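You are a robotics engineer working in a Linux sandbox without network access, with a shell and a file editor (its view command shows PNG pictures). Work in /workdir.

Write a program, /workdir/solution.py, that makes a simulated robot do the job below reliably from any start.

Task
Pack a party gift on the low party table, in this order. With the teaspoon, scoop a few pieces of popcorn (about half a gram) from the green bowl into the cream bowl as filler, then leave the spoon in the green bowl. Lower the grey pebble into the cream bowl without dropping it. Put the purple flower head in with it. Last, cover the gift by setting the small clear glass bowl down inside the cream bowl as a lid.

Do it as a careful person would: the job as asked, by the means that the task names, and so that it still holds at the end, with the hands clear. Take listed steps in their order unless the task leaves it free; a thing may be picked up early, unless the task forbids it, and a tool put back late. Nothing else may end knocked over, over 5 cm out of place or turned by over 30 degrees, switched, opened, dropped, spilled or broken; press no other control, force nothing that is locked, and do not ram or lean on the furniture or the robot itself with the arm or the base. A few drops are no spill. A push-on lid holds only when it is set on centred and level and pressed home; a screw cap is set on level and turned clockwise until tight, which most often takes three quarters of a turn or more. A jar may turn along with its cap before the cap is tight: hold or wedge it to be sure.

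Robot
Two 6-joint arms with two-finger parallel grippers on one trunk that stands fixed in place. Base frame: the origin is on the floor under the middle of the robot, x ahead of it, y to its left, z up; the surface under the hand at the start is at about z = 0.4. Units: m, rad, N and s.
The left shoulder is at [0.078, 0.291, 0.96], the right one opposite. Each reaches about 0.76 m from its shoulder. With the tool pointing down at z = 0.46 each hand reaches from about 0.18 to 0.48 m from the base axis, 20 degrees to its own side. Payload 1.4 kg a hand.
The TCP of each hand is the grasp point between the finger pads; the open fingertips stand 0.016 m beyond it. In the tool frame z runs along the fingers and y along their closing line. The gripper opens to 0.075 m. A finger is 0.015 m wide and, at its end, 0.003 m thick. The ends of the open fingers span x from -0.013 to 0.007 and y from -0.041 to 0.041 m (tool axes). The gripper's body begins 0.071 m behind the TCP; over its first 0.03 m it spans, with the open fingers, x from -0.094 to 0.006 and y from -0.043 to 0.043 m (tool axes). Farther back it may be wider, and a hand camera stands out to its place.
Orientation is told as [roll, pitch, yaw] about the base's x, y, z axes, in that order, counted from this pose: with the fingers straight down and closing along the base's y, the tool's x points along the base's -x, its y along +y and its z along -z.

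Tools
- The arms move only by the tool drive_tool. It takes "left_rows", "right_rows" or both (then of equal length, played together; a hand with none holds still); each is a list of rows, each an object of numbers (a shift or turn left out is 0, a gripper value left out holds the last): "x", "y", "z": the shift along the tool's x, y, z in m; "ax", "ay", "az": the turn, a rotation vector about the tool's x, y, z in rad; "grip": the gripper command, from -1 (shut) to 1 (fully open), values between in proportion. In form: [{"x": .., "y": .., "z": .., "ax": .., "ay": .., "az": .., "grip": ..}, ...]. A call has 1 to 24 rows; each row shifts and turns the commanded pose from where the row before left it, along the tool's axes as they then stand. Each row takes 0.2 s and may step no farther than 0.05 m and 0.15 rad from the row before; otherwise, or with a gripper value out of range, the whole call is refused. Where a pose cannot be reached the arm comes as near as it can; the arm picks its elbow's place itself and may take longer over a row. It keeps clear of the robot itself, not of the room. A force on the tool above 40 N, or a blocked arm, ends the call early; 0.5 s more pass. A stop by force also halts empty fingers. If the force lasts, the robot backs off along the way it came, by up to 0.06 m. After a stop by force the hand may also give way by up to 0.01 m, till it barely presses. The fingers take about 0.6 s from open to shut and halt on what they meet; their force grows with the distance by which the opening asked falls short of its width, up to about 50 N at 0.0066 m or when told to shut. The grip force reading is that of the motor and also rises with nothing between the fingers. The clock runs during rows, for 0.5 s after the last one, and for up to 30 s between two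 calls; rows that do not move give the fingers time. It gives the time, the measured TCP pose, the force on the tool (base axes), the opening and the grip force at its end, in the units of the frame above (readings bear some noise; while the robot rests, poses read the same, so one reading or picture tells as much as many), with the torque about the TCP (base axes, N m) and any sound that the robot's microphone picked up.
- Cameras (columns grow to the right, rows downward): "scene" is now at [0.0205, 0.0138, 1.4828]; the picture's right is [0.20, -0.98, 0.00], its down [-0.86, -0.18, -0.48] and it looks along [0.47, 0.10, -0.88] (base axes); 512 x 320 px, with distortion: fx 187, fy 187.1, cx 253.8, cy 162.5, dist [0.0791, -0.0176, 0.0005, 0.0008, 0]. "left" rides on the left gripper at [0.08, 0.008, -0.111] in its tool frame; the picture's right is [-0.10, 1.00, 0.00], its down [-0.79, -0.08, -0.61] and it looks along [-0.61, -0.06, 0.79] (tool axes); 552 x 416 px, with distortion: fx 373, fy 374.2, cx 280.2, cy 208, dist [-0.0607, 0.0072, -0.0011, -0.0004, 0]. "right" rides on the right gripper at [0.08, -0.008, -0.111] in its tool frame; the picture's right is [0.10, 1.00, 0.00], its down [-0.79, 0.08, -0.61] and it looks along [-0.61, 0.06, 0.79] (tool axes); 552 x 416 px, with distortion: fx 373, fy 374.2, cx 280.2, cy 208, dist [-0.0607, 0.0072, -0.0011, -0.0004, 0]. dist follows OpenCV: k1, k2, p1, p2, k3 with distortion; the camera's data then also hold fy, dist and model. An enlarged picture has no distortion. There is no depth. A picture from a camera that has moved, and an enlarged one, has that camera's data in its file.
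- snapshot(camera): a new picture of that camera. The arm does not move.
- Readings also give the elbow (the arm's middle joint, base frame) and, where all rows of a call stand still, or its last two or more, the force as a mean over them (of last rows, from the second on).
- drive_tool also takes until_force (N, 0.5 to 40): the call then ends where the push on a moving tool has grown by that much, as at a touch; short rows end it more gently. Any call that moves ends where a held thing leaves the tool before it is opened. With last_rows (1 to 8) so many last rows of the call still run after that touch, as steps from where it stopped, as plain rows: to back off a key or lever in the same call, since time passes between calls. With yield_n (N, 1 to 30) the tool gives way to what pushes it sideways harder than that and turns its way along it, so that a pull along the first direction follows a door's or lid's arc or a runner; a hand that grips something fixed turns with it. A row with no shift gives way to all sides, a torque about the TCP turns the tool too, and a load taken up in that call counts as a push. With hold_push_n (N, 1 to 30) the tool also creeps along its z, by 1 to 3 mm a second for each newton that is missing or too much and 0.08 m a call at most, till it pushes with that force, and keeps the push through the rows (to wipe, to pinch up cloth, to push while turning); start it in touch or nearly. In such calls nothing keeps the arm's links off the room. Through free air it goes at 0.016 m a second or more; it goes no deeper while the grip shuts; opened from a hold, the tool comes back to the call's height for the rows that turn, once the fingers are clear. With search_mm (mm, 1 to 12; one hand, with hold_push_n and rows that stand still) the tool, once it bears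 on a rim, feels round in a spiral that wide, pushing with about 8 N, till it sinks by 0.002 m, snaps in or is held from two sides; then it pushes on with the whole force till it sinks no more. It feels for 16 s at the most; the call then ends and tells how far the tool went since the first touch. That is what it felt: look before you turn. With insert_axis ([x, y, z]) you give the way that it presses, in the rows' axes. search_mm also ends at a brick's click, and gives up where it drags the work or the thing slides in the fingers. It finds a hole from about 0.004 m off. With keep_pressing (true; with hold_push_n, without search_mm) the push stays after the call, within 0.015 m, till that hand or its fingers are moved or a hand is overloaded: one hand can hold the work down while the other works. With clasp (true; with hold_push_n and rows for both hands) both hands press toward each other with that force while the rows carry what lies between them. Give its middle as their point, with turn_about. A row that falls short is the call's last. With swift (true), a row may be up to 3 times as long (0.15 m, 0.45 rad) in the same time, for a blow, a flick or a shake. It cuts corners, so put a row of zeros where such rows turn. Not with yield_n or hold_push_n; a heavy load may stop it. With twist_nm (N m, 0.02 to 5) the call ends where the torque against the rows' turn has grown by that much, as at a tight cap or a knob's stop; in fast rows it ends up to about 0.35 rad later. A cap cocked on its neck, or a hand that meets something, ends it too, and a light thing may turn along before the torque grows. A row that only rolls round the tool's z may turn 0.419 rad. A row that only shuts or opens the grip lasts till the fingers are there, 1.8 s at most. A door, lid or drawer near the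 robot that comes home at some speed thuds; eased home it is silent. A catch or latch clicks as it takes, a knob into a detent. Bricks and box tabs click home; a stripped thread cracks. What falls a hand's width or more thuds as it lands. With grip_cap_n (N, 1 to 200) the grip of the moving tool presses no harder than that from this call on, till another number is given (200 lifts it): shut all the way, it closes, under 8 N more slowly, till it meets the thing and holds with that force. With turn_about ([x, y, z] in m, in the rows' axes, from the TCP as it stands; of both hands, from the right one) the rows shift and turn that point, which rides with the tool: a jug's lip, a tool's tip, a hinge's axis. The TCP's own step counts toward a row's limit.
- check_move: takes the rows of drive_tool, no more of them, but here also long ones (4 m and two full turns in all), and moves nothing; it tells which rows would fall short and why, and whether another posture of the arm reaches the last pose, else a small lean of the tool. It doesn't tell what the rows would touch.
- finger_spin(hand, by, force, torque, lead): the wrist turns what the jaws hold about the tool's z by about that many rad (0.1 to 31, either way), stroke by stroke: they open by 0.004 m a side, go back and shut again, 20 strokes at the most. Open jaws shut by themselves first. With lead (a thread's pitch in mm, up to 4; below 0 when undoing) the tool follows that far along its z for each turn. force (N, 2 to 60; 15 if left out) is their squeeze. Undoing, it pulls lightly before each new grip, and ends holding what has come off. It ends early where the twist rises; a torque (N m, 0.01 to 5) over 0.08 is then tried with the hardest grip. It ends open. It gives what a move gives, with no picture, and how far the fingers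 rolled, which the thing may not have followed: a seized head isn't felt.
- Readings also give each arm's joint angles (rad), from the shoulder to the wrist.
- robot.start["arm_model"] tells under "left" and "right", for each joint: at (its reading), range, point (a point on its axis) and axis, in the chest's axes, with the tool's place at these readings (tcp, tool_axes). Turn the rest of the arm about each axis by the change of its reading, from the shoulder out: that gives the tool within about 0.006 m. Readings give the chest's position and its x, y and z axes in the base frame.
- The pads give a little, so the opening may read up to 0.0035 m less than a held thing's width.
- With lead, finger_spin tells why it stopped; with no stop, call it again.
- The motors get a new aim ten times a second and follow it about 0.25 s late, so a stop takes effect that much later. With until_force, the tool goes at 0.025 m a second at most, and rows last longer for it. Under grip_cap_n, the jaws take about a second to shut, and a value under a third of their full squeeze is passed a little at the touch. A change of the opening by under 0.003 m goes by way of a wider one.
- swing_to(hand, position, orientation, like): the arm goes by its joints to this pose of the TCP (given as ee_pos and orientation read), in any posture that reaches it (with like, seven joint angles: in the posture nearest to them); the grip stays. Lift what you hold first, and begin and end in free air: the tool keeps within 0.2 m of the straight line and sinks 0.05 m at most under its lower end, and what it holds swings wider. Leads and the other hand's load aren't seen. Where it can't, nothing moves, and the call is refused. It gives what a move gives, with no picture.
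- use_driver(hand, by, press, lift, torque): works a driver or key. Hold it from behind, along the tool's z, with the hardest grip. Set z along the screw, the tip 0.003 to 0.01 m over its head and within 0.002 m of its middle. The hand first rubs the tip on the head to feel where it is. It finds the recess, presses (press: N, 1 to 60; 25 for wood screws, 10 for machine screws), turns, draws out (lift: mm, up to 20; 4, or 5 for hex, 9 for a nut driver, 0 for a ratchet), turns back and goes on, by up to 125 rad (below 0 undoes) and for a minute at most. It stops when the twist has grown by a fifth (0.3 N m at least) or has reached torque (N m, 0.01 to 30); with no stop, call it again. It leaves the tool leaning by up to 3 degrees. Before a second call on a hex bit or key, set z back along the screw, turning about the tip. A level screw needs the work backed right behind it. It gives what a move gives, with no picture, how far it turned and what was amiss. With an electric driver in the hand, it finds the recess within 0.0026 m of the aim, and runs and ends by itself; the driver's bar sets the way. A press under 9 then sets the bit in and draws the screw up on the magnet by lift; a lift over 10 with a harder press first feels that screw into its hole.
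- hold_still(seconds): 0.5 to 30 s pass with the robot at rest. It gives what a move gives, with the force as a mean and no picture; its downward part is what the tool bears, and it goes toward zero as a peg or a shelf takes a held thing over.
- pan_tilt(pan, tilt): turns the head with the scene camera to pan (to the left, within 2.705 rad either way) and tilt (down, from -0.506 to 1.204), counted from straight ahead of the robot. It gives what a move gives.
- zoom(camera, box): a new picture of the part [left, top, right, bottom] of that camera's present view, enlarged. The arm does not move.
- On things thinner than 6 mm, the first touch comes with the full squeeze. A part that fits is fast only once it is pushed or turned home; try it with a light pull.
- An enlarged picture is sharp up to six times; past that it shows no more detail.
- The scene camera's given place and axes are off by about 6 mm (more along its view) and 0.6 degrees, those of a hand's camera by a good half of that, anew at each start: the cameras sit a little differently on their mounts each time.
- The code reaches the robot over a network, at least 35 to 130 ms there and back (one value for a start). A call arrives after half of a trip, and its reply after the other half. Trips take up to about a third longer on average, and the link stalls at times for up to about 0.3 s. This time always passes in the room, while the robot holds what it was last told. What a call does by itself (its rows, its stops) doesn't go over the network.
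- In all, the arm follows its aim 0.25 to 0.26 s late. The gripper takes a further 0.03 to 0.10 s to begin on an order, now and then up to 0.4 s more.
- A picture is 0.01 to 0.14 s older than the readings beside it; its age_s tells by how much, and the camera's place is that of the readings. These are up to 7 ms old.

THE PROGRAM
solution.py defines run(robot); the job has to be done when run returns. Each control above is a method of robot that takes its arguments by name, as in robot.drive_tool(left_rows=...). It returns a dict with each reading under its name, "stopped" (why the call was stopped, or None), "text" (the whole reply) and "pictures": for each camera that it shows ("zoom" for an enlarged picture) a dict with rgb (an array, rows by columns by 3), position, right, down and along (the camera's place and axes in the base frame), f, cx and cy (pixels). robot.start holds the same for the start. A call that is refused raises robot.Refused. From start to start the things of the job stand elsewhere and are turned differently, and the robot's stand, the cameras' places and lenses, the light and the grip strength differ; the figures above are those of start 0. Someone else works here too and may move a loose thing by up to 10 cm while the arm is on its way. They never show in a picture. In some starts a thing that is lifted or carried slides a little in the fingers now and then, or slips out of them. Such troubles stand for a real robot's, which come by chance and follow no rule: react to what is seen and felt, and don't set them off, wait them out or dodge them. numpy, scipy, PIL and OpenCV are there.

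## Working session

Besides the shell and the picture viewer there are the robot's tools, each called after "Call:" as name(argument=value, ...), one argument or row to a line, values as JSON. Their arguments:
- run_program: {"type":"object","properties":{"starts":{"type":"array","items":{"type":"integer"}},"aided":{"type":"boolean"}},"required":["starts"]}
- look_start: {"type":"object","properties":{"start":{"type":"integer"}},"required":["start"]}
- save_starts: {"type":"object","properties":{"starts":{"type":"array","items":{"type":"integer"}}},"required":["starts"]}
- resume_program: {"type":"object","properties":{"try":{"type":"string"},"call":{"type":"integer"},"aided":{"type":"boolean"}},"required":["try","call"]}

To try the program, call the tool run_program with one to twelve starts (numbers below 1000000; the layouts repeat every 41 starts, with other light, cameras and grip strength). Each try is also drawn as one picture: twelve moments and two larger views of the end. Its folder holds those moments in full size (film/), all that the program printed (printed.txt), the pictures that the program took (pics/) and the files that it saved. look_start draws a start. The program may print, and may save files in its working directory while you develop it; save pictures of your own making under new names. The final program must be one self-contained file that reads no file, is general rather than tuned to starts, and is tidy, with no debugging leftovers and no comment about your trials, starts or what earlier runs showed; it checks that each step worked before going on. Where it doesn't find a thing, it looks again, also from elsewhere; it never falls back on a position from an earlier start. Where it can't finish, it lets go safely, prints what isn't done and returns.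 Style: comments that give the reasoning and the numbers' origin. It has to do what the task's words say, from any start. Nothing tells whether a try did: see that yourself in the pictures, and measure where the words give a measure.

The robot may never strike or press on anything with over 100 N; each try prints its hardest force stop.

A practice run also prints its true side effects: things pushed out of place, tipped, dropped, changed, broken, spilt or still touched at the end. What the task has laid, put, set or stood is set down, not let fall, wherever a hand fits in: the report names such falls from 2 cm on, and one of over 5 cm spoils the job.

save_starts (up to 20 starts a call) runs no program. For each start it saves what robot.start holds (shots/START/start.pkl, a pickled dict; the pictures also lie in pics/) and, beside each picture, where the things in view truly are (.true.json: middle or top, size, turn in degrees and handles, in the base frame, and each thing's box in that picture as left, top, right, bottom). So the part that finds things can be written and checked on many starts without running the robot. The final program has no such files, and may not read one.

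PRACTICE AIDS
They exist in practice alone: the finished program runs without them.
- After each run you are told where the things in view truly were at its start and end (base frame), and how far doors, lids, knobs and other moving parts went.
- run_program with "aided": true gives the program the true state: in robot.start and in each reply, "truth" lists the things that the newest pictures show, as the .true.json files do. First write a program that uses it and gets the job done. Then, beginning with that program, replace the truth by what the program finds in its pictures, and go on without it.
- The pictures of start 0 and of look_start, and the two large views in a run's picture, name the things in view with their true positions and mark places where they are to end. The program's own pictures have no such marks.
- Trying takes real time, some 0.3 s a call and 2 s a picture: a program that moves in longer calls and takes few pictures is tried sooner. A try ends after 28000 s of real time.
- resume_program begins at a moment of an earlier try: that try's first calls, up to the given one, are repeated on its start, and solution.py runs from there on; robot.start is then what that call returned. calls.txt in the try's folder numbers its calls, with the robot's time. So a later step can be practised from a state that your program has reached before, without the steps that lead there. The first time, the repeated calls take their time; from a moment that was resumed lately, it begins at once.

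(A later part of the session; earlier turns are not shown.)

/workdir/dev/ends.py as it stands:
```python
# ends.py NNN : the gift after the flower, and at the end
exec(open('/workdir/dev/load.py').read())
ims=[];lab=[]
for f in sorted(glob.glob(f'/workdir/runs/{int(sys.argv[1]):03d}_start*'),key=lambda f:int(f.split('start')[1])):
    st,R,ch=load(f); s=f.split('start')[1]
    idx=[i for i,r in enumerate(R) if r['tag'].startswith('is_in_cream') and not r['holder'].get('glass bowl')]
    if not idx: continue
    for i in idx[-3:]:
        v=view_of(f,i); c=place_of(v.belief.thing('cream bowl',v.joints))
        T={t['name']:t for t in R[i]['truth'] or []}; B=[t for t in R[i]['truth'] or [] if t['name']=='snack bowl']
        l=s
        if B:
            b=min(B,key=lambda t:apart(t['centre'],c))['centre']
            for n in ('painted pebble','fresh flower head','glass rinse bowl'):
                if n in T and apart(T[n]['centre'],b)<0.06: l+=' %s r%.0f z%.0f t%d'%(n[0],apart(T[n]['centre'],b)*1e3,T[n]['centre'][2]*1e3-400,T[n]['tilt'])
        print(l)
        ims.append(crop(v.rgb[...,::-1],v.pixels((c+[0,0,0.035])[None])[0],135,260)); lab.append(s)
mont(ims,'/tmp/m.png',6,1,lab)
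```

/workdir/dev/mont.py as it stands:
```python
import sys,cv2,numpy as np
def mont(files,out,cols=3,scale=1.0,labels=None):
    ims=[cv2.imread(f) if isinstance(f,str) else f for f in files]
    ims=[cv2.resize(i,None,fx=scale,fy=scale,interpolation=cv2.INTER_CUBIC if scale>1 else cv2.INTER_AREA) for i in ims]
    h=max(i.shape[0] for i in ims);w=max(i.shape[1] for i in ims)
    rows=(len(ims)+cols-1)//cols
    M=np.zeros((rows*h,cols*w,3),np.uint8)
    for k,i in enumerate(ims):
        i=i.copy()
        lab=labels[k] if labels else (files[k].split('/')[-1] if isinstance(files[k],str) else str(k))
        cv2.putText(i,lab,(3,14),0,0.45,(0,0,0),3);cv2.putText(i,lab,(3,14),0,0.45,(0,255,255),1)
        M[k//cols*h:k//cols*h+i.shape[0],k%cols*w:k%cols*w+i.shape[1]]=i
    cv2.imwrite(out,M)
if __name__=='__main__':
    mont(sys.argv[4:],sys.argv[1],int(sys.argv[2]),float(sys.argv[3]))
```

Call:
run_program(
  starts=[41000,41001,82002,123003,205004,287005,369006,451007,533008,615009,697012,779013],
  aided=false,
)

```text
start 41000: the program ran to its end; ended at 326 s after 238 calls; force stops 0; side effects: none; picture: runs/030_start41000/film.png
truly, at the start (base frame, m): teaspoon middle [0.565, -0.366, 0.407], turned -56.0 degrees; snack bowl middle [0.381, -0.201, 0.431], turned -22.0 degrees; snack bowl middle [0.445, -0.019, 0.431], turned 3.0 degrees; painted pebble middle [0.491, 0.14, 0.416], turned 180.0 degrees; fresh flower head middle [0.463, 0.27, 0.406], turned -59.0 degrees; glass rinse bowl middle [0.49, 0.14, 0.42], turned 180.0 degrees; fine paint brush middle [0.363, 0.17, 0.403], turned -1.0 degrees; fine paint brush middle [0.371, 0.172, 0.403], turned -1.0 degrees; fine paint brush middle [0.378, 0.174, 0.403], turned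 0.0 degrees; fine paint brush middle [0.385, 0.176, 0.403], turned 0.0 degrees; fine paint brush middle [0.392, 0.178, 0.403], turned 0.0 degrees; fine paint brush middle [0.356, 0.178, 0.403], turned -1.0 degrees; fine paint brush middle [0.349, 0.176, 0.403], turned -1.0 degrees; glass goblet middle [0.688, -0.001, 0.49], turned 100.0 degrees; flameless candle middle [0.723, -0.166, 0.473], turned -30.0 degrees; candle switch middle [0.709, -0.191, 0.424], slid to 0.009 (shut 0.0, open 0.009)
truly, at the end (base frame, m): teaspoon middle [0.368, -0.229, 0.443], turned 66.0 degrees; snack bowl middle [0.381, -0.201, 0.431], turned -22.0 degrees; snack bowl middle [0.443, -0.018, 0.431], turned 6.0 degrees; glass rinse bowl middle [0.446, -0.025, 0.456], turned 157.0 degrees; fine paint brush middle [0.356, 0.178, 0.403], turned -1.0 degrees; fine paint brush middle [0.349, 0.176, 0.403], turned -1.0 degrees; fine paint brush middle [0.392, 0.178, 0.403], turned 0.0 degrees; fine paint brush middle [0.385, 0.176, 0.403], turned 0.0 degrees; fine paint brush middle [0.378, 0.174, 0.403], turned 0.0 degrees; fine paint brush middle [0.371, 0.172, 0.403], turned -1.0 degrees; fine paint brush middle [0.363, 0.17, 0.403], turned -1.0 degrees
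truly, parts that move: candle switch slides from 0 (shut) to 9 (open) mm: 9 at the start, 9 to 9 on the way, 9 at the end; flip lid turns from 0 (shut) to 150 (open) degrees: -0 at the start, -0 to -0 on the way, -0 at the end; flip lid turns from 0 (shut) to 150 (open) degrees: -0 at the start, -0 to -0 on the way, -0 at the end; flip lid turns from 0 (shut) to 150 (open) degrees: -0 at the start, -0 to -0 on the way, -0 at the end; flip lid turns from 0 (shut) to 150 (open) degrees: -0 at the start, -0 to -0 on the way, -0 at the end; flip lid turns from 0 (shut) to 150 (open) degrees: -0 at the start, -0 to -0 on the way, -0 at the end
The gift is packed.

start 41001: the program ran to its end; ended at 549 s after 346 calls; force stops 0; side effects: none; picture: runs/030_start41001/film.png
truly, at the start (base frame, m): teaspoon middle [0.399, -0.395, 0.407], turned -110.0 degrees; snack bowl middle [0.418, -0.198, 0.431], turned -73.0 degrees; snack bowl middle [0.379, -0.019, 0.431], turned 94.0 degrees; painted pebble middle [0.491, 0.139, 0.416], turned 180.0 degrees; fresh flower head middle [0.613, 0.217, 0.406], turned -63.0 degrees; glass rinse bowl middle [0.49, 0.14, 0.42], turned 180.0 degrees; fine paint brush middle [0.363, 0.169, 0.403], turned -1.0 degrees; fine paint brush middle [0.371, 0.171, 0.403], turned -1.0 degrees; fine paint brush middle [0.378, 0.173, 0.403], turned 0.0 degrees; fine paint brush middle [0.356, 0.177, 0.403], turned -1.0 degrees; fine paint brush middle [0.385, 0.175, 0.403], turned 0.0 degrees; fine paint brush middle [0.349, 0.175, 0.403], turned -1.0 degrees; fine paint brush middle [0.392, 0.177, 0.403], turned 0.0 degrees; flameless candle middle [0.723, -0.166, 0.473], turned -30.0 degrees; glass goblet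 middle [0.688, -0.001, 0.49], turned 100.0 degrees; candle switch middle [0.709, -0.192, 0.424], slid to 0.009 (shut 0.0, open 0.009)
truly, at the end (base frame, m): teaspoon middle [0.402, -0.228, 0.444], turned 65.0 degrees; snack bowl middle [0.418, -0.198, 0.431], turned -73.0 degrees; snack bowl middle [0.379, -0.019, 0.431], turned 94.0 degrees; glass rinse bowl middle [0.385, -0.027, 0.449], turned 147.0 degrees; fine paint brush middle [0.356, 0.177, 0.403], turned -1.0 degrees; fine paint brush middle [0.349, 0.175, 0.403], turned -1.0 degrees; fine paint brush middle [0.392, 0.177, 0.403], turned 0.0 degrees; fine paint brush middle [0.385, 0.175, 0.403], turned 0.0 degrees; fine paint brush middle [0.378, 0.173, 0.403], turned 0.0 degrees; fine paint brush middle [0.371, 0.171, 0.403], turned -1.0 degrees; fine paint brush middle [0.363, 0.169, 0.403], turned -1.0 degrees
truly, parts that move: candle switch slides from 0 (shut) to 9 (open) mm: 9 at the start, 9 to 9 on the way, 9 at the end; flip lid turns from 0 (shut) to 150 (open) degrees: -0 at the start, -0 to -0 on the way, -0 at the end; flip lid turns from 0 (shut) to 150 (open) degrees: -0 at the start, -0 to -0 on the way, -0 at the end; flip lid turns from 0 (shut) to 150 (open) degrees: -0 at the start, -0 to -0 on the way, -0 at the end
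set_lid: the glass bowl is not where it was
The gift is packed.

start 82002: the program ran to its end; ended at 317 s after 222 calls; force stops 0; side effects: none; picture: runs/030_start82002/film.png
truly, at the start (base frame, m): teaspoon middle [0.491, -0.275, 0.407], turned -6.0 degrees; snack bowl middle [0.472, -0.137, 0.431], turned -6.0 degrees; snack bowl middle [0.45, 0.03, 0.431], turned 180.0 degrees; painted pebble middle [0.492, 0.189, 0.416], turned 180.0 degrees; fresh flower head middle [0.552, 0.319, 0.406], turned 44.0 degrees; glass rinse bowl middle [0.49, 0.19, 0.42], turned 180.0 degrees; fine paint brush middle [0.363, 0.219, 0.403], turned -1.0 degrees; fine paint brush middle [0.371, 0.221, 0.403], turned -1.0 degrees; fine paint brush middle [0.378, 0.223, 0.403], turned 0.0 degrees; fine paint brush middle [0.385, 0.225, 0.403], turned 0.0 degrees; fine paint brush middle [0.349, 0.225, 0.403], turned -1.0 degrees; fine paint brush middle [0.356, 0.227, 0.403], turned -1.0 degrees; fine paint brush middle [0.392, 0.227, 0.403], turned 0.0 degrees; glass goblet middle [0.688, 0.049, 0.49], turned 100.0 degrees
truly, at the end (base frame, m): teaspoon middle [0.47, -0.172, 0.444], turned 94.0 degrees; snack bowl middle [0.472, -0.137, 0.431], turned -6.0 degrees; snack bowl middle [0.451, 0.029, 0.431], turned 179.0 degrees; glass rinse bowl middle [0.458, 0.024, 0.449], turned 153.0 degrees; fine paint brush middle [0.356, 0.227, 0.403], turned -1.0 degrees; fine paint brush middle [0.349, 0.225, 0.403], turned -1.0 degrees; fine paint brush middle [0.392, 0.227, 0.403], turned 0.0 degrees; fine paint brush middle [0.385, 0.225, 0.403], turned 0.0 degrees; fine paint brush middle [0.378, 0.223, 0.403], turned 0.0 degrees; fine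 paint brush middle [0.371, 0.221, 0.403], turned -1.0 degrees; fine paint brush middle [0.363, 0.219, 0.403], turned -1.0 degrees
truly, parts that move: candle switch slides from 0 (shut) to 9 (open) mm: 9 at the start, 9 to 9 on the way, 9 at the end; flip lid turns from 0 (shut) to 150 (open) degrees: -0 at the start, -0 to -0 on the way, -0 at the end; flip lid turns from 0 (shut) to 150 (open) degrees: -0 at the start, -0 to -0 on the way, -0 at the end; flip lid turns from 0 (shut) to 150 (open) degrees: -0 at the start, -0 to -0 on the way, -0 at the end; flip lid turns from 0 (shut) to 150 (open) degrees: -0 at the start, -0 to -0 on the way, -0 at the end; flip lid turns from 0 (shut) to 150 (open) degrees: -0 at the start, -0 to -0 on the way, -0 at the end
The gift is packed.

start 123003: the program ran to its end; ended at 513 s after 343 calls; force stops 0; side effects: none; picture: runs/030_start123003/film.png
truly, at the start (base frame, m): teaspoon middle [0.52, -0.312, 0.407], turned 179.0 degrees; snack bowl middle [0.415, -0.146, 0.431], turned -5.0 degrees; snack bowl middle [0.45, 0.03, 0.431], turned 180.0 degrees; painted pebble middle [0.492, 0.189, 0.416], turned 180.0 degrees; fresh flower head middle [0.556, 0.299, 0.406], turned 169.0 degrees; glass rinse bowl middle [0.49, 0.19, 0.42], turned 180.0 degrees; fine paint brush middle [0.392, 0.227, 0.403], turned 0.0 degrees; fine paint brush middle [0.385, 0.225, 0.403], turned 0.0 degrees; fine paint brush middle [0.378, 0.223, 0.403], turned 0.0 degrees; fine paint brush middle [0.371, 0.221, 0.403], turned -1.0 degrees; fine paint brush middle [0.363, 0.219, 0.403], turned -1.0 degrees; fine paint brush middle [0.356, 0.227, 0.403], turned -1.0 degrees; fine paint brush middle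 [0.349, 0.225, 0.403], turned -1.0 degrees; glass goblet middle [0.688, 0.049, 0.49], turned 100.0 degrees; large clay pot middle [0.767, 0.193, 0.476], turned 33.0 degrees
truly, at the end (base frame, m): teaspoon middle [0.402, -0.18, 0.444], turned 73.0 degrees; snack bowl middle [0.415, -0.146, 0.431], turned -5.0 degrees; snack bowl middle [0.45, 0.03, 0.431], turned -180.0 degrees; painted pebble middle [0.444, 0.036, 0.415], turned -151.0 degrees; glass rinse bowl middle [0.458, 0.024, 0.457], turned 162.0 degrees; fine paint brush middle [0.356, 0.227, 0.403], turned -1.0 degrees; fine paint brush middle [0.349, 0.225, 0.403], turned -1.0 degrees; fine paint brush middle [0.392, 0.227, 0.403], turned 0.0 degrees; fine paint brush middle [0.385, 0.225, 0.403], turned 0.0 degrees; fine paint brush middle [0.378, 0.223, 0.403], turned 0.0 degrees; fine paint brush middle [0.371, 0.221, 0.403], turned -1.0 degrees; fine paint brush middle [0.363, 0.219, 0.403], turned -1.0 degrees
truly, parts that move: candle switch slides from 0 (shut) to 9 (open) mm: 9 at the start, 9 to 9 on the way, 9 at the end; flip lid turns from 0 (shut) to 150 (open) degrees: -0 at the start, -0 to -0 on the way, -0 at the end; flip lid turns from 0 (shut) to 150 (open) degrees: -0 at the start, -0 to -0 on the way, -0 at the end; flip lid turns from 0 (shut) to 150 (open) degrees: -0 at the start, -0 to -0 on the way, -0 at the end; flip lid turns from 0 (shut) to 150 (open) degrees: -0 at the start, -0 to -0 on the way, -0 at the end; flip lid turns from 0 (shut) to 150 (open) degrees: -0 at the start, -0 to -0 on the way, -0 at the end
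The gift is packed.

start 205004: the program ran to its end; ended at 436 s after 302 calls; force stops 0; side effects: none; picture: runs/030_start205004/film.png
truly, at the start (base frame, m): teaspoon middle [0.412, -0.345, 0.407], turned -133.0 degrees; snack bowl middle [0.441, -0.153, 0.431], turned -123.0 degrees; snack bowl middle [0.45, 0.03, 0.431], turned 180.0 degrees; painted pebble middle [0.492, 0.189, 0.416], turned 180.0 degrees; fresh flower head middle [0.602, 0.159, 0.406], turned 65.0 degrees; glass rinse bowl middle [0.49, 0.19, 0.42], turned 180.0 degrees; fine paint brush middle [0.363, 0.219, 0.403], turned -1.0 degrees; fine paint brush middle [0.371, 0.221, 0.403], turned -1.0 degrees; fine paint brush middle [0.378, 0.223, 0.403], turned 0.0 degrees; fine paint brush middle [0.349, 0.225, 0.403], turned -1.0 degrees; fine paint brush middle [0.356, 0.227, 0.403], turned -1.0 degrees; fine paint brush middle [0.385, 0.225, 0.403], turned 0.0 degrees; fine paint brush middle [0.392, 0.227, 0.403], turned 0.0 degrees; flameless candle middle [0.723, -0.116, 0.473], turned -30.0 degrees; glass goblet middle [0.688, 0.049, 0.49], turned 100.0 degrees; candle switch middle [0.709, -0.142, 0.424], slid to 0.009 (shut 0.0, open 0.009)
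truly, at the end (base frame, m): teaspoon middle [0.427, -0.182, 0.443], turned 73.0 degrees; snack bowl middle [0.441, -0.153, 0.431], turned -123.0 degrees; snack bowl middle [0.451, 0.029, 0.431], turned -180.0 degrees; glass rinse bowl middle [0.453, 0.025, 0.448], turned 141.0 degrees; fine paint brush middle [0.356, 0.227, 0.403], turned -1.0 degrees; fine paint brush middle [0.349, 0.225, 0.403], turned -1.0 degrees; fine paint brush middle [0.392, 0.227, 0.403], turned 0.0 degrees; fine paint brush middle [0.385, 0.225, 0.403], turned 0.0 degrees; fine paint brush middle [0.378, 0.223, 0.403], turned 0.0 degrees; fine paint brush middle [0.371, 0.221, 0.403], turned -1.0 degrees; fine paint brush middle [0.363, 0.219, 0.403], turned -1.0 degrees
truly, parts that move: candle switch slides from 0 (shut) to 9 (open) mm: 9 at the start, 9 to 9 on the way, 9 at the end; flip lid turns from 0 (shut) to 150 (open) degrees: -0 at the start, -0 to -0 on the way, -0 at the end; flip lid turns from 0 (shut) to 150 (open) degrees: -0 at the start, -0 to -0 on the way, -0 at the end; flip lid turns from 0 (shut) to 150 (open) degrees: -0 at the start, -0 to -0 on the way, -0 at the end; flip lid turns from 0 (shut) to 150 (open) degrees: -0 at the start, -0 to -0 on the way, -0 at the end; flip lid turns from 0 (shut) to 150 (open) degrees: -0 at the start, -0 to -0 on the way, -0 at the end
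The gift is packed.

start 287005: the program ran to its end; ended at 419 s after 287 calls; force stops 0; side effects: none; picture: runs/030_start287005/film.png
truly, at the start (base frame, m): teaspoon middle [0.409, -0.326, 0.407], turned 168.0 degrees; snack bowl middle [0.353, -0.155, 0.431], turned -86.0 degrees; snack bowl middle [0.4, 0.03, 0.431], turned -180.0 degrees; painted pebble middle [0.441, 0.19, 0.416], turned 180.0 degrees; fresh flower head middle [0.549, 0.298, 0.406], turned -98.0 degrees; glass rinse bowl middle [0.44, 0.19, 0.42], turned 180.0 degrees; fine paint brush middle [0.342, 0.228, 0.403], turned 0.0 degrees; fine paint brush middle [0.335, 0.226, 0.403], turned 0.0 degrees; fine paint brush middle [0.328, 0.224, 0.403], turned 0.0 degrees; fine paint brush middle [0.321, 0.222, 0.403], turned -1.0 degrees; fine paint brush middle [0.313, 0.22, 0.403], turned -1.0 degrees; fine paint brush middle [0.306, 0.228, 0.403], turned -1.0 degrees; fine paint brush middle [0.299, 0.226, 0.403], turned -1.0 degrees; large clay pot middle [0.717, 0.193, 0.476], turned 33.0 degrees; glass goblet middle [0.638, 0.049, 0.49], turned 100.0 degrees; flameless candle middle [0.673, -0.116, 0.473], turned -30.0 degrees
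truly, at the end (base frame, m): teaspoon middle [0.34, -0.187, 0.444], turned 78.0 degrees; snack bowl middle [0.353, -0.155, 0.431], turned -86.0 degrees; snack bowl middle [0.4, 0.03, 0.431], turned -180.0 degrees; glass rinse bowl middle [0.408, 0.027, 0.45], turned 150.0 degrees; fine paint brush middle [0.342, 0.228, 0.403], turned 0.0 degrees; fine paint brush middle [0.306, 0.228, 0.403], turned -1.0 degrees; fine paint brush middle [0.335, 0.226, 0.403], turned 0.0 degrees; fine paint brush middle [0.328, 0.224, 0.403], turned 0.0 degrees; fine paint brush middle [0.299, 0.226, 0.403], turned -1.0 degrees; fine paint brush middle [0.321, 0.222, 0.403], turned -1.0 degrees; fine paint brush middle [0.313, 0.22, 0.403], turned -1.0 degrees
truly, parts that move: candle switch slides from 0 (shut) to 9 (open) mm: 9 at the start, 9 to 9 on the way, 9 at the end; flip lid turns from 0 (shut) to 150 (open) degrees: -0 at the start, -0 to -0 on the way, -0 at the end; flip lid turns from 0 (shut) to 150 (open) degrees: -0 at the start, -0 to -0 on the way, -0 at the end; flip lid turns from 0 (shut) to 150 (open) degrees: -0 at the start, -0 to -0 on the way, -0 at the end
The gift is packed.

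start 369006: the program ran to its end; ended at 381 s after 265 calls; force stops 0; side effects: none; picture: runs/030_start369006/film.png
truly, at the start (base frame, m): teaspoon middle [0.359, -0.373, 0.407], turned 125.0 degrees; snack bowl middle [0.39, -0.18, 0.431], turned 180.0 degrees; snack bowl middle [0.385, -0.014, 0.431], turned -98.0 degrees; painted pebble middle [0.441, 0.139, 0.416], turned 180.0 degrees; fresh flower head middle [0.564, 0.155, 0.406], turned -18.0 degrees; glass rinse bowl middle [0.44, 0.14, 0.42], turned 180.0 degrees; fine paint brush middle [0.342, 0.177, 0.403], turned 0.0 degrees; fine paint brush middle [0.335, 0.175, 0.403], turned 0.0 degrees; fine paint brush middle [0.328, 0.173, 0.403], turned 0.0 degrees; fine paint brush middle [0.321, 0.171, 0.403], turned -1.0 degrees; fine paint brush middle [0.313, 0.169, 0.403], turned -1.0 degrees; fine paint brush middle [0.306, 0.177, 0.403], turned -1.0 degrees; fine paint brush middle [0.299, 0.175, 0.403], turned -1.0 degrees; glass goblet middle [0.638, -0.001, 0.49], turned 100.0 degrees; large clay pot middle [0.717, 0.143, 0.476], turned 33.0 degrees; large clay saucer middle [0.717, 0.143, 0.411], turned -67.0 degrees
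truly, at the end (base frame, m): teaspoon middle [0.375, -0.213, 0.445], turned 71.0 degrees; snack bowl middle [0.39, -0.18, 0.431], turned 180.0 degrees; snack bowl middle [0.387, -0.017, 0.431], turned -98.0 degrees; glass rinse bowl middle [0.385, -0.021, 0.448], turned 136.0 degrees; fine paint brush middle [0.342, 0.177, 0.403], turned 0.0 degrees; fine paint brush middle [0.335, 0.175, 0.403], turned 0.0 degrees; fine paint brush middle [0.306, 0.177, 0.403], turned -1.0 degrees; fine paint brush middle [0.328, 0.173, 0.403], turned 0.0 degrees; fine paint brush middle [0.299, 0.175, 0.403], turned -1.0 degrees; fine paint brush middle [0.321, 0.171, 0.403], turned -1.0 degrees; fine paint brush middle [0.313, 0.169, 0.403], turned -1.0 degrees
truly, parts that move: candle switch slides from 0 (shut) to 9 (open) mm: 9 at the start, 9 to 9 on the way, 9 at the end; flip lid turns from 0 (shut) to 150 (open) degrees: -0 at the start, -0 to -0 on the way, -0 at the end; flip lid turns from 0 (shut) to 150 (open) degrees: -0 at the start, -0 to -0 on the way, -0 at the end; flip lid turns from 0 (shut) to 150 (open) degrees: -0 at the start, -0 to -0 on the way, -0 at the end; flip lid turns from 0 (shut) to 150 (open) degrees: -0 at the start, -0 to -0 on the way, -0 at the end
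The gift is packed.

start 451007: the program ran to its end; ended at 536 s after 359 calls; force stops 0; side effects: none; picture: runs/030_start451007/film.png
truly, at the start (base frame, m): teaspoon middle [0.405, -0.359, 0.407], turned 104.0 degrees; snack bowl middle [0.466, -0.14, 0.431], turned 179.0 degrees; snack bowl middle [0.368, 0.029, 0.431], turned 176.0 degrees; painted pebble middle [0.492, 0.189, 0.416], turned 180.0 degrees; fresh flower head middle [0.456, 0.326, 0.406], turned -168.0 degrees; glass rinse bowl middle [0.49, 0.19, 0.42], turned 180.0 degrees; fine paint brush middle [0.363, 0.219, 0.403], turned -1.0 degrees; fine paint brush middle [0.349, 0.225, 0.403], turned -1.0 degrees; fine paint brush middle [0.371, 0.221, 0.403], turned -1.0 degrees; fine paint brush middle [0.356, 0.227, 0.403], turned -1.0 degrees; fine paint brush middle [0.378, 0.223, 0.403], turned 0.0 degrees; fine paint brush middle [0.385, 0.225, 0.403], turned 0.0 degrees; fine paint brush middle [0.392, 0.227, 0.403], turned 0.0 degrees; glass goblet middle [0.688, 0.049, 0.49], turned 100.0 degrees
truly, at the end (base frame, m): teaspoon middle [0.469, -0.175, 0.444], turned 88.0 degrees; snack bowl middle [0.466, -0.14, 0.431], turned 179.0 degrees; snack bowl middle [0.367, 0.029, 0.431], turned 174.0 degrees; glass rinse bowl middle [0.373, 0.023, 0.448], turned 142.0 degrees; fine paint brush middle [0.356, 0.227, 0.403], turned -1.0 degrees; fine paint brush middle [0.349, 0.225, 0.403], turned -1.0 degrees; fine paint brush middle [0.392, 0.227, 0.403], turned 0.0 degrees; fine paint brush middle [0.385, 0.225, 0.403], turned 0.0 degrees; fine paint brush middle [0.378, 0.223, 0.403], turned 0.0 degrees; fine paint brush middle [0.371, 0.221,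 0.403], turned -1.0 degrees; fine paint brush middle [0.363, 0.219, 0.403], turned -1.0 degrees
truly, parts that move: candle switch slides from 0 (shut) to 9 (open) mm: 9 at the start, 9 to 9 on the way, 9 at the end; flip lid turns from 0 (shut) to 150 (open) degrees: -0 at the start, -0 to -0 on the way, -0 at the end; flip lid turns from 0 (shut) to 150 (open) degrees: -0 at the start, -0 to -0 on the way, -0 at the end; flip lid turns from 0 (shut) to 150 (open) degrees: -0 at the start, -0 to -0 on the way, -0 at the end
scoop_popcorn: the spoon is not where it was
scoop_popcorn: the fingers missed the spoon
The gift is packed.

start 533008: the program ran to its end; ended at 510 s after 355 calls; force stops 0; side effects: none; picture: runs/030_start533008/film.png
truly, at the start (base frame, m): teaspoon middle [0.505, -0.333, 0.407], turned 51.0 degrees; snack bowl middle [0.433, -0.155, 0.431], turned -7.0 degrees; snack bowl middle [0.45, 0.03, 0.431], turned 180.0 degrees; painted pebble middle [0.492, 0.189, 0.416], turned 180.0 degrees; fresh flower head middle [0.592, 0.248, 0.406], turned -6.0 degrees; glass rinse bowl middle [0.49, 0.19, 0.42], turned 180.0 degrees; fine paint brush middle [0.363, 0.219, 0.403], turned -1.0 degrees; fine paint brush middle [0.371, 0.221, 0.403], turned -1.0 degrees; fine paint brush middle [0.378, 0.223, 0.403], turned 0.0 degrees; fine paint brush middle [0.385, 0.225, 0.403], turned 0.0 degrees; fine paint brush middle [0.349, 0.225, 0.403], turned -1.0 degrees; fine paint brush middle [0.356, 0.227, 0.403], turned -1.0 degrees; fine paint brush middle [0.392, 0.227, 0.403], turned 0.0 degrees; flameless candle middle [0.723, -0.116, 0.473], turned -30.0 degrees; glass goblet middle [0.688, 0.049, 0.49],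 turned 100.0 degrees; candle switch middle [0.709, -0.142, 0.424], slid to 0.009 (shut 0.0, open 0.009)
truly, at the end (base frame, m): teaspoon middle [0.419, -0.187, 0.444], turned 73.0 degrees; snack bowl middle [0.433, -0.155, 0.431], turned -7.0 degrees; snack bowl middle [0.448, 0.028, 0.431], turned -176.0 degrees; fresh flower head middle [0.424, 0.026, 0.425], turned 28.0 degrees; glass rinse bowl middle [0.455, 0.024, 0.456], turned 129.0 degrees; fine paint brush middle [0.356, 0.227, 0.403], turned -1.0 degrees; fine paint brush middle [0.349, 0.225, 0.403], turned -1.0 degrees; fine paint brush middle [0.392, 0.227, 0.403], turned 0.0 degrees; fine paint brush middle [0.385, 0.225, 0.403], turned 0.0 degrees; fine paint brush middle [0.378, 0.223, 0.403], turned 0.0 degrees; fine paint brush middle [0.371, 0.221, 0.403], turned -1.0 degrees; fine paint brush middle [0.363, 0.219, 0.403], turned -1.0 degrees
truly, parts that move: candle switch slides from 0 (shut) to 9 (open) mm: 9 at the start, 9 to 9 on the way, 9 at the end; flip lid turns from 0 (shut) to 150 (open) degrees: -0 at the start, -0 to -0 on the way, -0 at the end; flip lid turns from 0 (shut) to 150 (open) degrees: -0 at the start, -0 to -0 on the way, -0 at the end; flip lid turns from 0 (shut) to 150 (open) degrees: -0 at the start, -0 to -0 on the way, -0 at the end; flip lid turns from 0 (shut) to 150 (open) degrees: -0 at the start, -0 to -0 on the way, -0 at the end; flip lid turns from 0 (shut) to 150 (open) degrees: -0 at the start, -0 to -0 on the way, -0 at the end; flip lid turns from 0 (shut) to 150 (open) degrees: -0 at the start, -0 to -0 on the way, -0 at the end
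set_lid: the glass bowl is not where it was
The gift is packed.

start 615009: the program ran to its end; ended at 473 s after 330 calls; force stops 0; side effects: none; picture: runs/030_start615009/film.png
truly, at the start (base frame, m): teaspoon middle [0.566, -0.37, 0.407], turned -105.0 degrees; snack bowl middle [0.404, -0.179, 0.431], turned 177.0 degrees; snack bowl middle [0.45, -0.02, 0.431], turned 180.0 degrees; painted pebble middle [0.491, 0.139, 0.416], turned 180.0 degrees; fresh flower head middle [0.606, 0.189, 0.406], turned 110.0 degrees; glass rinse bowl middle [0.49, 0.14, 0.42], turned 180.0 degrees; fine paint brush middle [0.363, 0.169, 0.403], turned -1.0 degrees; fine paint brush middle [0.371, 0.171, 0.403], turned -1.0 degrees; fine paint brush middle [0.378, 0.173, 0.403], turned 0.0 degrees; fine paint brush middle [0.385, 0.175, 0.403], turned 0.0 degrees; fine paint brush middle [0.392, 0.177, 0.403], turned 0.0 degrees; fine paint brush middle [0.356, 0.177, 0.403], turned -1.0 degrees; fine paint brush middle [0.349, 0.175, 0.403], turned -1.0 degrees; glass goblet middle [0.688, -0.001, 0.49], turned 100.0 degrees; large clay pot middle [0.767, 0.143, 0.476], turned 33.0 degrees
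truly, at the end (base frame, m): teaspoon middle [0.39, -0.21, 0.444], turned 69.0 degrees; snack bowl middle [0.404, -0.179, 0.431], turned 177.0 degrees; snack bowl middle [0.45, -0.02, 0.431], turned -180.0 degrees; fresh flower head middle [0.418, -0.026, 0.431], turned 123.0 degrees; glass rinse bowl middle [0.452, -0.028, 0.452], turned 127.0 degrees; fine paint brush middle [0.356, 0.177, 0.403], turned -1.0 degrees; fine paint brush middle [0.349, 0.175, 0.403], turned -1.0 degrees; fine paint brush middle [0.392, 0.177, 0.403], turned 0.0 degrees; fine paint brush middle [0.385, 0.175, 0.403], turned 0.0 degrees; fine paint brush middle [0.378, 0.173, 0.403], turned 0.0 degrees; fine paint brush middle [0.371, 0.171, 0.403], turned -1.0 degrees; fine paint brush middle [0.363, 0.169, 0.403], turned -1.0 degrees
truly, parts that move: candle switch slides from 0 (shut) to 9 (open) mm: 9 at the start, 9 to 9 on the way, 9 at the end; flip lid turns from 0 (shut) to 150 (open) degrees: -0 at the start, -0 to -0 on the way, -0 at the end; flip lid turns from 0 (shut) to 150 (open) degrees: -0 at the start, -0 to -0 on the way, -0 at the end; flip lid turns from 0 (shut) to 150 (open) degrees: -0 at the start, -0 to -0 on the way, -0 at the end; flip lid turns from 0 (shut) to 150 (open) degrees: -0 at the start, -0 to -0 on the way, -0 at the end; flip lid turns from 0 (shut) to 150 (open) degrees: -0 at the start, -0 to -0 on the way, -0 at the end
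The gift is packed.

start 697012: the program ran to its end; ended at 485 s after 331 calls; force stops 0; side effects: none; picture: runs/030_start697012/film.png
truly, at the start (base frame, m): teaspoon middle [0.478, -0.355, 0.407], turned -94.0 degrees; snack bowl middle [0.464, -0.152, 0.431], turned 29.0 degrees; snack bowl middle [0.385, 0.035, 0.431], turned 4.0 degrees; painted pebble middle [0.491, 0.19, 0.416], turned 180.0 degrees; fresh flower head middle [0.609, 0.19, 0.406], turned 159.0 degrees; glass rinse bowl middle [0.49, 0.19, 0.42], turned 180.0 degrees; fine paint brush middle [0.363, 0.22, 0.403], turned -1.0 degrees; fine paint brush middle [0.371, 0.222, 0.403], turned -1.0 degrees; fine paint brush middle [0.378, 0.224, 0.403], turned 0.0 degrees; fine paint brush middle [0.385, 0.226, 0.403], turned 0.0 degrees; fine paint brush middle [0.349, 0.226, 0.403], turned -1.0 degrees; fine paint brush middle [0.392, 0.228, 0.403], turned 0.0 degrees; fine paint brush middle [0.356, 0.228, 0.403], turned -1.0 degrees; glass goblet middle [0.688, 0.049, 0.49], turned 100.0 degrees
truly, at the end (base frame, m): teaspoon middle [0.459, -0.184, 0.443], turned 91.0 degrees; snack bowl middle [0.464, -0.152, 0.431], turned 29.0 degrees; snack bowl middle [0.386, 0.035, 0.431], turned 2.0 degrees; glass rinse bowl middle [0.39, 0.028, 0.449], turned 122.0 degrees; fine paint brush middle [0.356, 0.228, 0.403], turned -1.0 degrees; fine paint brush middle [0.349, 0.226, 0.403], turned -1.0 degrees; fine paint brush middle [0.392, 0.228, 0.403], turned 0.0 degrees; fine paint brush middle [0.385, 0.226, 0.403], turned 0.0 degrees; fine paint brush middle [0.378, 0.224, 0.403], turned 0.0 degrees; fine paint brush middle [0.371, 0.222, 0.403], turned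 -1.0 degrees; fine paint brush middle [0.363, 0.22, 0.403], turned -1.0 degrees
truly, parts that move: candle switch slides from 0 (shut) to 9 (open) mm: 9 at the start, 9 to 9 on the way, 9 at the end; flip lid turns from 0 (shut) to 150 (open) degrees: -0 at the start, -0 to -0 on the way, -0 at the end; flip lid turns from 0 (shut) to 150 (open) degrees: -0 at the start, -0 to -0 on the way, -0 at the end; flip lid turns from 0 (shut) to 150 (open) degrees: -0 at the start, -0 to -0 on the way, -0 at the end; flip lid turns from 0 (shut) to 150 (open) degrees: -0 at the start, -0 to -0 on the way, -0 at the end; flip lid turns from 0 (shut) to 150 (open) degrees: -0 at the start, -0 to -0 on the way, -0 at the end
set_lid: the glass bowl is not where it was
The gift is packed.

start 779013: the program ran to its end; ended at 468 s after 300 calls; force stops 0; side effects: none; picture: runs/030_start779013/film.png
truly, at the start (base frame, m): teaspoon middle [0.472, -0.313, 0.407], turned -79.0 degrees; snack bowl middle [0.33, -0.1, 0.431], turned -23.0 degrees; snack bowl middle [0.363, 0.084, 0.431], turned -89.0 degrees; painted pebble middle [0.441, 0.24, 0.416], turned 180.0 degrees; fresh flower head middle [0.552, 0.308, 0.406], turned 92.0 degrees; glass rinse bowl middle [0.44, 0.24, 0.42], turned 180.0 degrees; fine paint brush middle [0.328, 0.274, 0.403], turned 0.0 degrees; fine paint brush middle [0.335, 0.276, 0.403], turned 0.0 degrees; fine paint brush middle [0.321, 0.272, 0.403], turned -1.0 degrees; fine paint brush middle [0.342, 0.278, 0.403], turned 0.0 degrees; fine paint brush middle [0.313, 0.27, 0.403], turned -1.0 degrees; fine paint brush middle [0.306, 0.278, 0.403], turned -1.0 degrees; fine paint brush middle [0.299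, 0.276, 0.403], turned -1.0 degrees; glass goblet middle [0.638, 0.099, 0.49], turned 100.0 degrees; flameless candle middle [0.673, -0.066, 0.473], turned -30.0 degrees; large clay pot middle [0.717, 0.243, 0.476], turned 33.0 degrees
truly, at the end (base frame, m): teaspoon middle [0.326, -0.132, 0.443], turned 82.0 degrees; snack bowl middle [0.33, -0.1, 0.431], turned -23.0 degrees; snack bowl middle [0.363, 0.084, 0.431], turned -89.0 degrees; glass rinse bowl middle [0.366, 0.083, 0.447], turned 152.0 degrees; fine paint brush middle [0.342, 0.278, 0.403], turned 0.0 degrees; fine paint brush middle [0.335, 0.276, 0.403], turned 0.0 degrees; fine paint brush middle [0.306, 0.278, 0.403], turned -1.0 degrees; fine paint brush middle [0.328, 0.274, 0.403], turned 0.0 degrees; fine paint brush middle [0.299, 0.276, 0.403], turned -1.0 degrees; fine paint brush middle [0.321, 0.272, 0.403], turned -1.0 degrees; fine paint brush middle [0.313, 0.27, 0.403], turned -1.0 degrees
truly, parts that move: flip lid turns from 0 (shut) to 150 (open) degrees: -0 at the start, -0 to -0 on the way, -0 at the end; candle switch slides from 0 (shut) to 9 (open) mm: 9 at the start, 9 to 9 on the way, 9 at the end; flip lid turns from 0 (shut) to 150 (open) degrees: -0 at the start, -0 to -0 on the way, -0 at the end; flip lid turns from 0 (shut) to 150 (open) degrees: -0 at the start, -0 to -0 on the way, -0 at the end
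The gift is packed.
```

```bash
cd /workdir; python3 dev/sum.py 030 | cut -c1-260; python3 dev/ends.py 030 >/dev/null
```

```text
start41000 shifting_plan w4.8 T-5.3 flatten_spoon w5.6 c0 s4 c4 c4 w39.5 T-0.4 c3 w47.0 w2.8 T36.8
start41001 w6.0 c0 s1 c1 s1 c2 s0 c2 s0 c2 s1 c3 s2 c5 c5 w39.3 T-2.3 c5 make_way w2.7 rake_flower T4.6 set_down T0.2 w46.0 moved@500.2 [500.2 take_glass the glass bowl is not where it was] w2.7 T32.8
start82002 w5.7 c0 s3 c3 s2 c5 c5 w39.0 T-2.2 c3 w47.6 w2.9 T36.2
start123003 shifting_plan w5.1 T-4.2 shifting_plan flatten_spoon w4.8 T-3.4 flatten_spoon w5.7 c0 s2 c1 s0 c1 s1 c2 s2 c4 c4 w39.1 T-3.1 c4 w43.9 w2.9 T38.9
start205004 shifting_plan w4.9 T6.9 flatten_spoon w5.7 c0 s3 c3 s1 c4 c4 w38.9 T2.1 c3 make_way w2.7 rake_flower T10.7 set_down T0.4 w47.5 w5.7 T31.6
start287005 shifting_plan w5.1 T-4.7 flatten_spoon w5.8 c0 s1 c1 s1 c2 s3 c4 c4 w38.7 T0.1 c5 w47.3 w2.9 T29.0
start369006 shifting_plan w5.0 T-3.8 flatten_spoon w5.8 c0 s2 c1 s4 c5 c5 w38.9 T-0.8 c5 w46.1 w2.9 T26.7
start451007 shifting_plan moved@50.2 [50.2 pinch_spoon the spoon is not where it was] shifting_plan w1.9 [81.9 pinch_spoon the fingers missed the spoon] shifting_plan flatten_spoon w4.8 T-1.3 flatten_spoon w6.0 c0 s3 c1 s2 c3 s0 c3 s1 c4 c4 w39.3 T-2.0 c4 w46.
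start533008 w5.7 set_down T-4.0 flatten_spoon w5.7 c0 s4 c3 s3 s2 c3 s2 c6 c6 w39.5 T2.1 c5 make_way w2.9 rake_flower T8.8 set_down T0.8 w45.4 moved@455.7 [455.7 take_glass the glass bowl is not where it was] w2.9 T38.6
start615009 shifting_plan draw_in shifting_plan flatten_spoon w4.4 T-1.8 flatten_spoon w5.8 c0 s3 c2 s3 c5 c5 w39.4 T1.0 c4 make_way w2.7 rake_flower T7.8 set_down T0.8 w44.5 w5.1 T37.7
start697012 w6.0 c0 s3 c3 s3 s2 c4 c4 w39.3 T-1.4 c5 make_way w3.1 rake_flower T5.6 set_down T-0.6 make_way w5.2 rake_flower T9.3 set_down T1.4 w46.8 moved@435.8 [435.8 take_glass the glass bowl is not where it was] w3.1 T33.9
start779013 w6.0 c0 s2 c0 s2 c1 s1 c1 s1 c1 s4 c5 c5 w39.6 T-5.5 c3 w47.8 w4.6 T26.0
```

View /tmp/m.png

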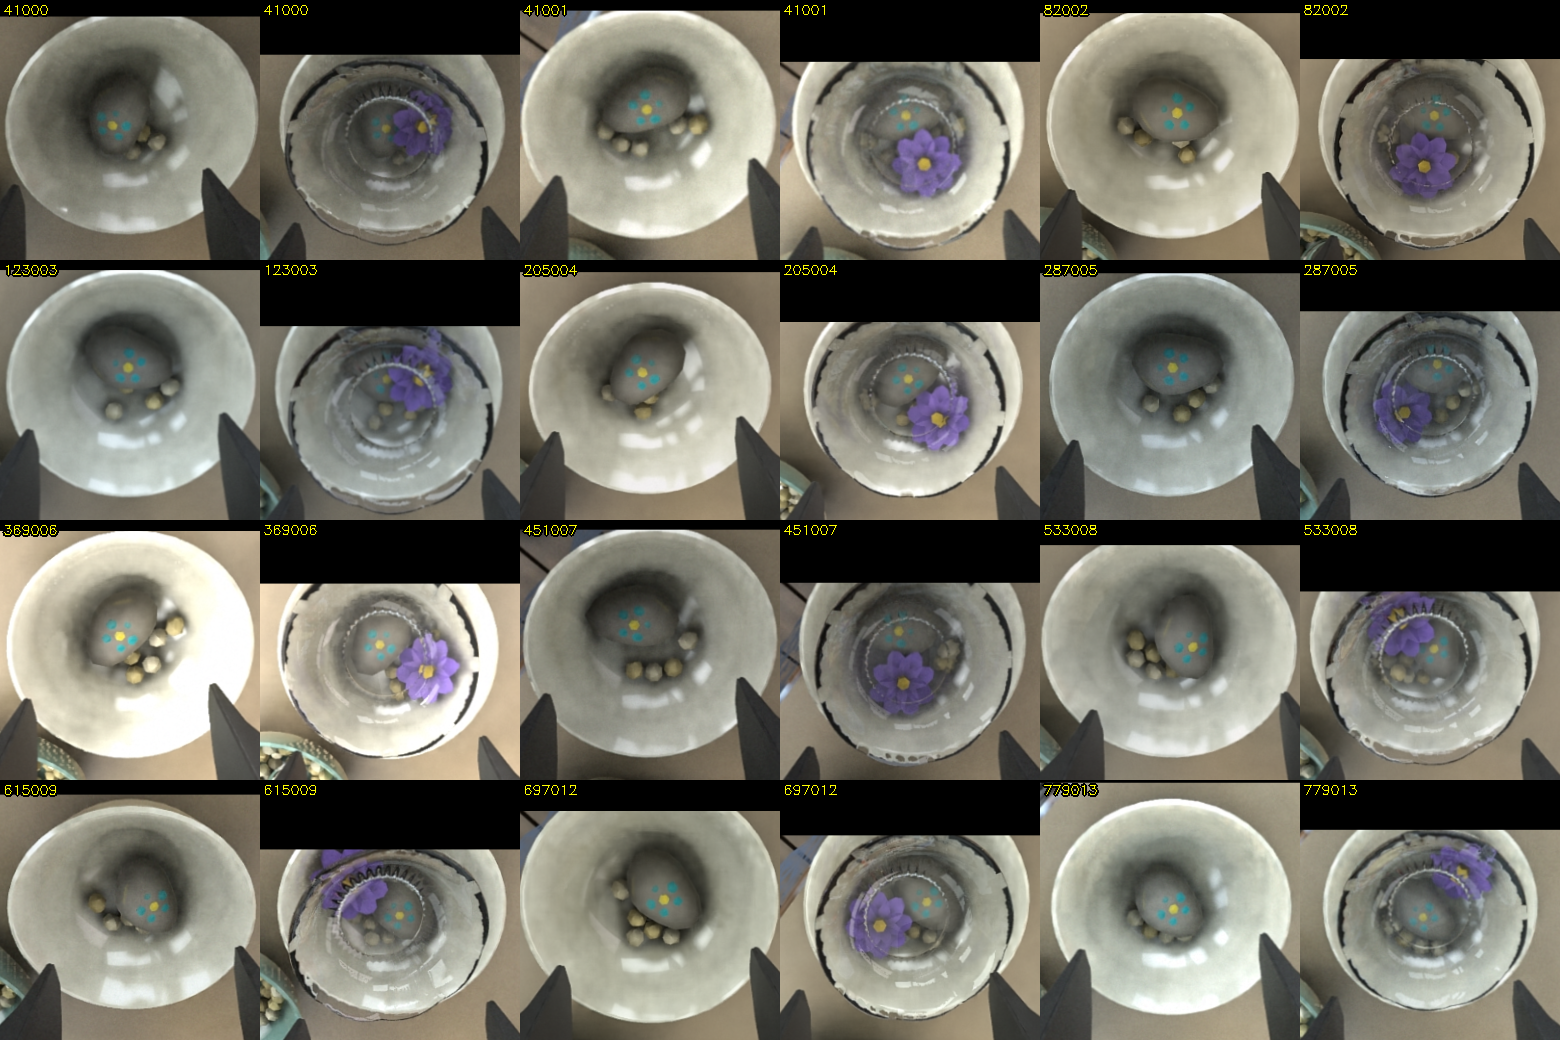

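```bash
cd /workdir; python3 dev/sheet.py 030 'END' 4 0.8 2>&1 | tail -3 || true; cat dev/sheet.py
```

```text
            ~~~~^^^^^
  File "<string>", line 23, in load
IndexError: list index out of range
# sheet.py run tagregex cols scale [cam]
exec(open('/workdir/dev/load.py').read())
import re
ims=[];lab=[]
for run in sys.argv[1].split(','):
    st,R,ch=load(run)
    for i,r in enumerate(R):
        if re.fullmatch(sys.argv[2],r['tag']) and (len(sys.argv)<6 or r['cam'] in sys.argv[5]): ims.append(r['pic']['rgb'][...,::-1].copy()); lab.append(f"{run.split('start')[1]}:{i} {r['tag']}")
mont(ims[:48],'/tmp/m.png',int(sys.argv[3]),float(sys.argv[4]),lab)
```

View /workdir/runs/030_start779013/film.png

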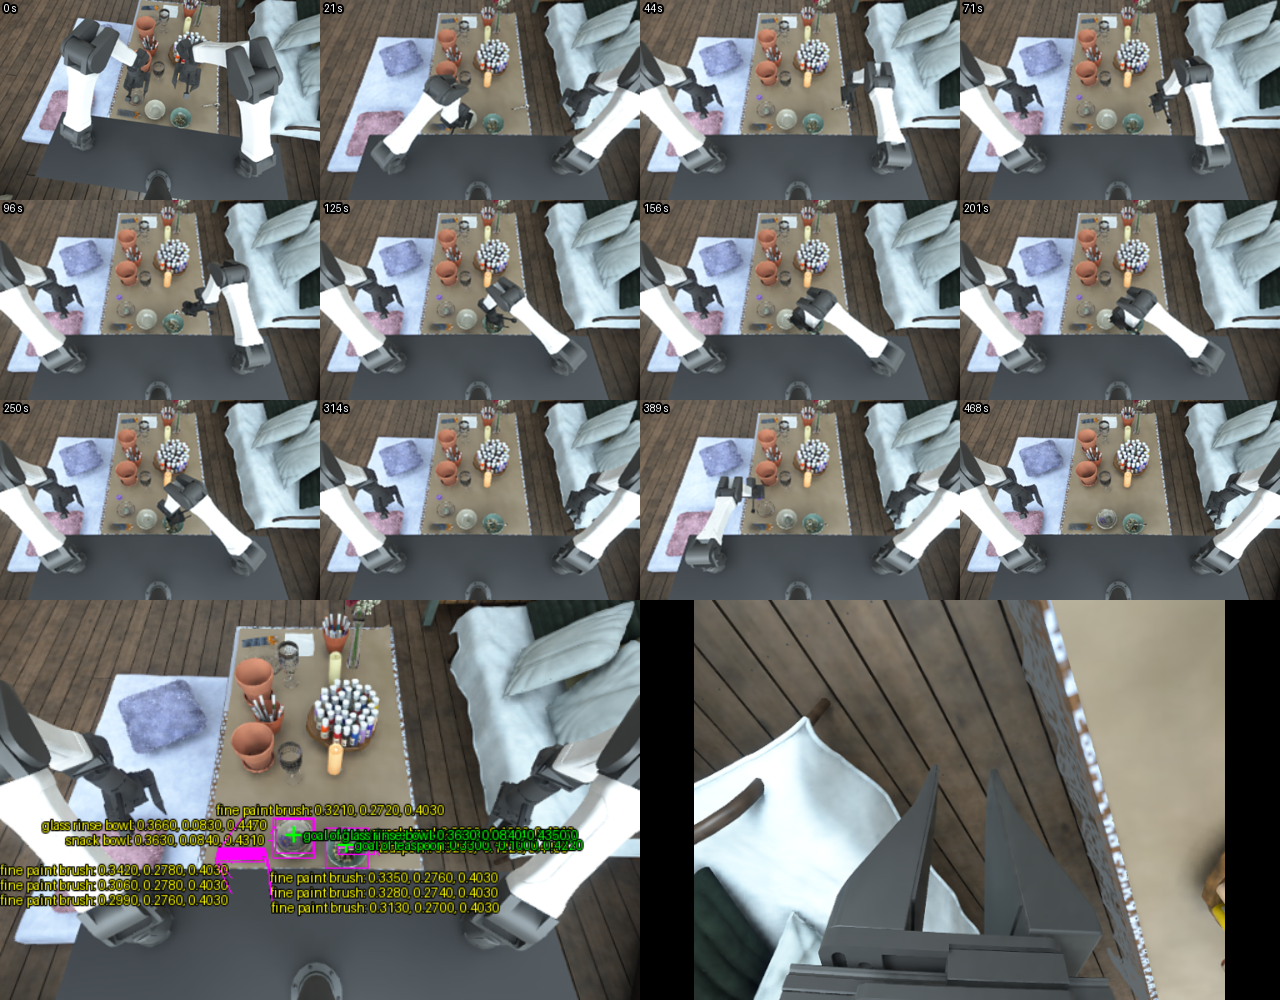

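```bash
cd /workdir; python3 dev/sheet.py $(ls -d runs/030_* | sed 's#runs/##' | paste -sd,) 'END' 4 0.78 2>&1 | tail -3; head -3 dev/exp*.py | cut -c1-160; sed -n 1,30p dev/load.py | cut -c1-200
```

```text
==> dev/exp1.py <==
def run(robot):
    b=Bot(robot); T=robot.start['truth']; rng=np.random.default_rng(0)
    green,cream=[np.array(t['centre']) for t in find(T,'snack bowl')]; glass=np.array(find(T,'glass rinse bowl')[0]['centre'])

==> dev/exp2.py <==
def run(robot):
    b=Bot2(robot); T=robot.start['truth']; rad=np.radians
    green,cream=[np.array(t['centre']) for t in find(T,'snack bowl')]; glass=np.array(find(T,'glass rinse bowl')[0]['centre'])

==> dev/exp3.py <==
def run(robot):
    w = setup(robot, ['left']); h = w.hands['left']; F = 'fresh flower head'
    f = w.place('flower'); az = outward(h, f); e = np.array([np.cos(az), np.sin(az), 0]); n = np.array([-e[1], e[0], 0]); up = np.array([0, 0, 1.])

==> dev/exp4.py <==
def run(robot):
    w = World(robot)
    for s in ARMS: park(w, s)

==> dev/exp5.py <==
def tr(w, name='teaspoon'):
    t = [t for t in w.truth if t['name'] == name]
    if t: say('TRUTH', {k: v for k, v in t[0].items() if k in ('centre', 'yaw', 'tilt', 'foot_top_z')}, 'believed', apply(w.where('spoon'), np.array([[0, 0, .00

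==> dev/exp6.py <==


def run(robot):

==> dev/exp7.py <==
STEPS = [STEPS[0]] + STEPS[3:]
def popcorn_in_cream(world): return np.zeros((0, 3))

==> dev/exp8.py <==
def spill(world):
    hand = world.hands["right"]; take_spoon(hand); hand.travel(showing_pose(hand)); total = 0
    g = world.place("green bowl"); real = world.where("cream bowl")

==> dev/exp9.py <==
def tilt(world):
    world.view("right")
    return [t["tilt"] for t in world.truth if t["name"] == "teaspoon"]
import glob,pickle,sys,os,json,time
sys.path.insert(0,'/workdir/dev')
for _f in sorted(glob.glob('/workdir/src/[0-9]*.py')): exec(compile(open(_f).read(),_f,'exec'))
from mont import mont
np.set_printoptions(precision=2,suppress=True,linewidth=190)
def true_poses(truth):
    out={}; B=sorted([t for t in truth if t['name']=='snack bowl'],key=lambda t:t['centre'][1])
    names={'teaspoon':'spoon','painted pebble':'pebble','fresh flower head':'flower','glass rinse bowl':'glass bowl'}
    for t in truth:
        n=names.get(t['name'])
        if t['name']=='snack bowl' and len(B)==2: n='green bowl' if t is B[0] else 'cream bowl'
        if n: out[n]=shift(t['centre'][0],t['centre'][1],t['foot_top_z'][0])@turn(Z,t['yaw']*DEG)
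    return out
def draw(view,sights=(),extra=()):
    im=view.rgb[...,::-1].copy(); im[view.hidden]=im[view.hidden]//2+np.uint8([60,0,0])
    for s in sights:
        for p in s.pixels: cv2.circle(im,(int(p[0]*4+2),int(p[1]*4+2)),4,(0,0,255),-1,shift=2)
    for P in extra:
        for p in P: cv2.circle(im,(int(p[0]*4+2),int(p[1]*4+2)),3,(0,255,0),-1,shift=2)
    return im
_C={};_P={}
def load(run):
    f=run if '/' in run else glob.glob(f'/workdir/runs/*{run}')[-1]
    if f not in _C:
        _C.clear(); st,R=pickle.load(open(f+'/log.pkl','rb')); _C[f]=(st,R,{s:Chain(st,s) for s in ARMS})
    return _C[f]
def view_of(run,i):
    st,R,ch=load(run); r=R[i]; b=Belief(ch); b.mean=r['mean'].copy(); b.cov=np.float64(r['cov']); b.anchor=dict(r['anchor']); b.holder=dict(r['holder'])
    v=View(r['pic'],r['cam'],r['mounts'][r['cam']],r['joints'],r['openings'],b,list(r.get('papers',_P.setdefault((run,r['cam']),[]))) if 'papers' in r else _P.setdefault((run,r['cam']),[])); v.rec=r; 
def grey(m,lo,hi): return cv2.cvtColor(np.uint8(255*ramp(np.nan_to_num(m),lo,hi)),cv2.COLOR_GRAY2BGR)
```

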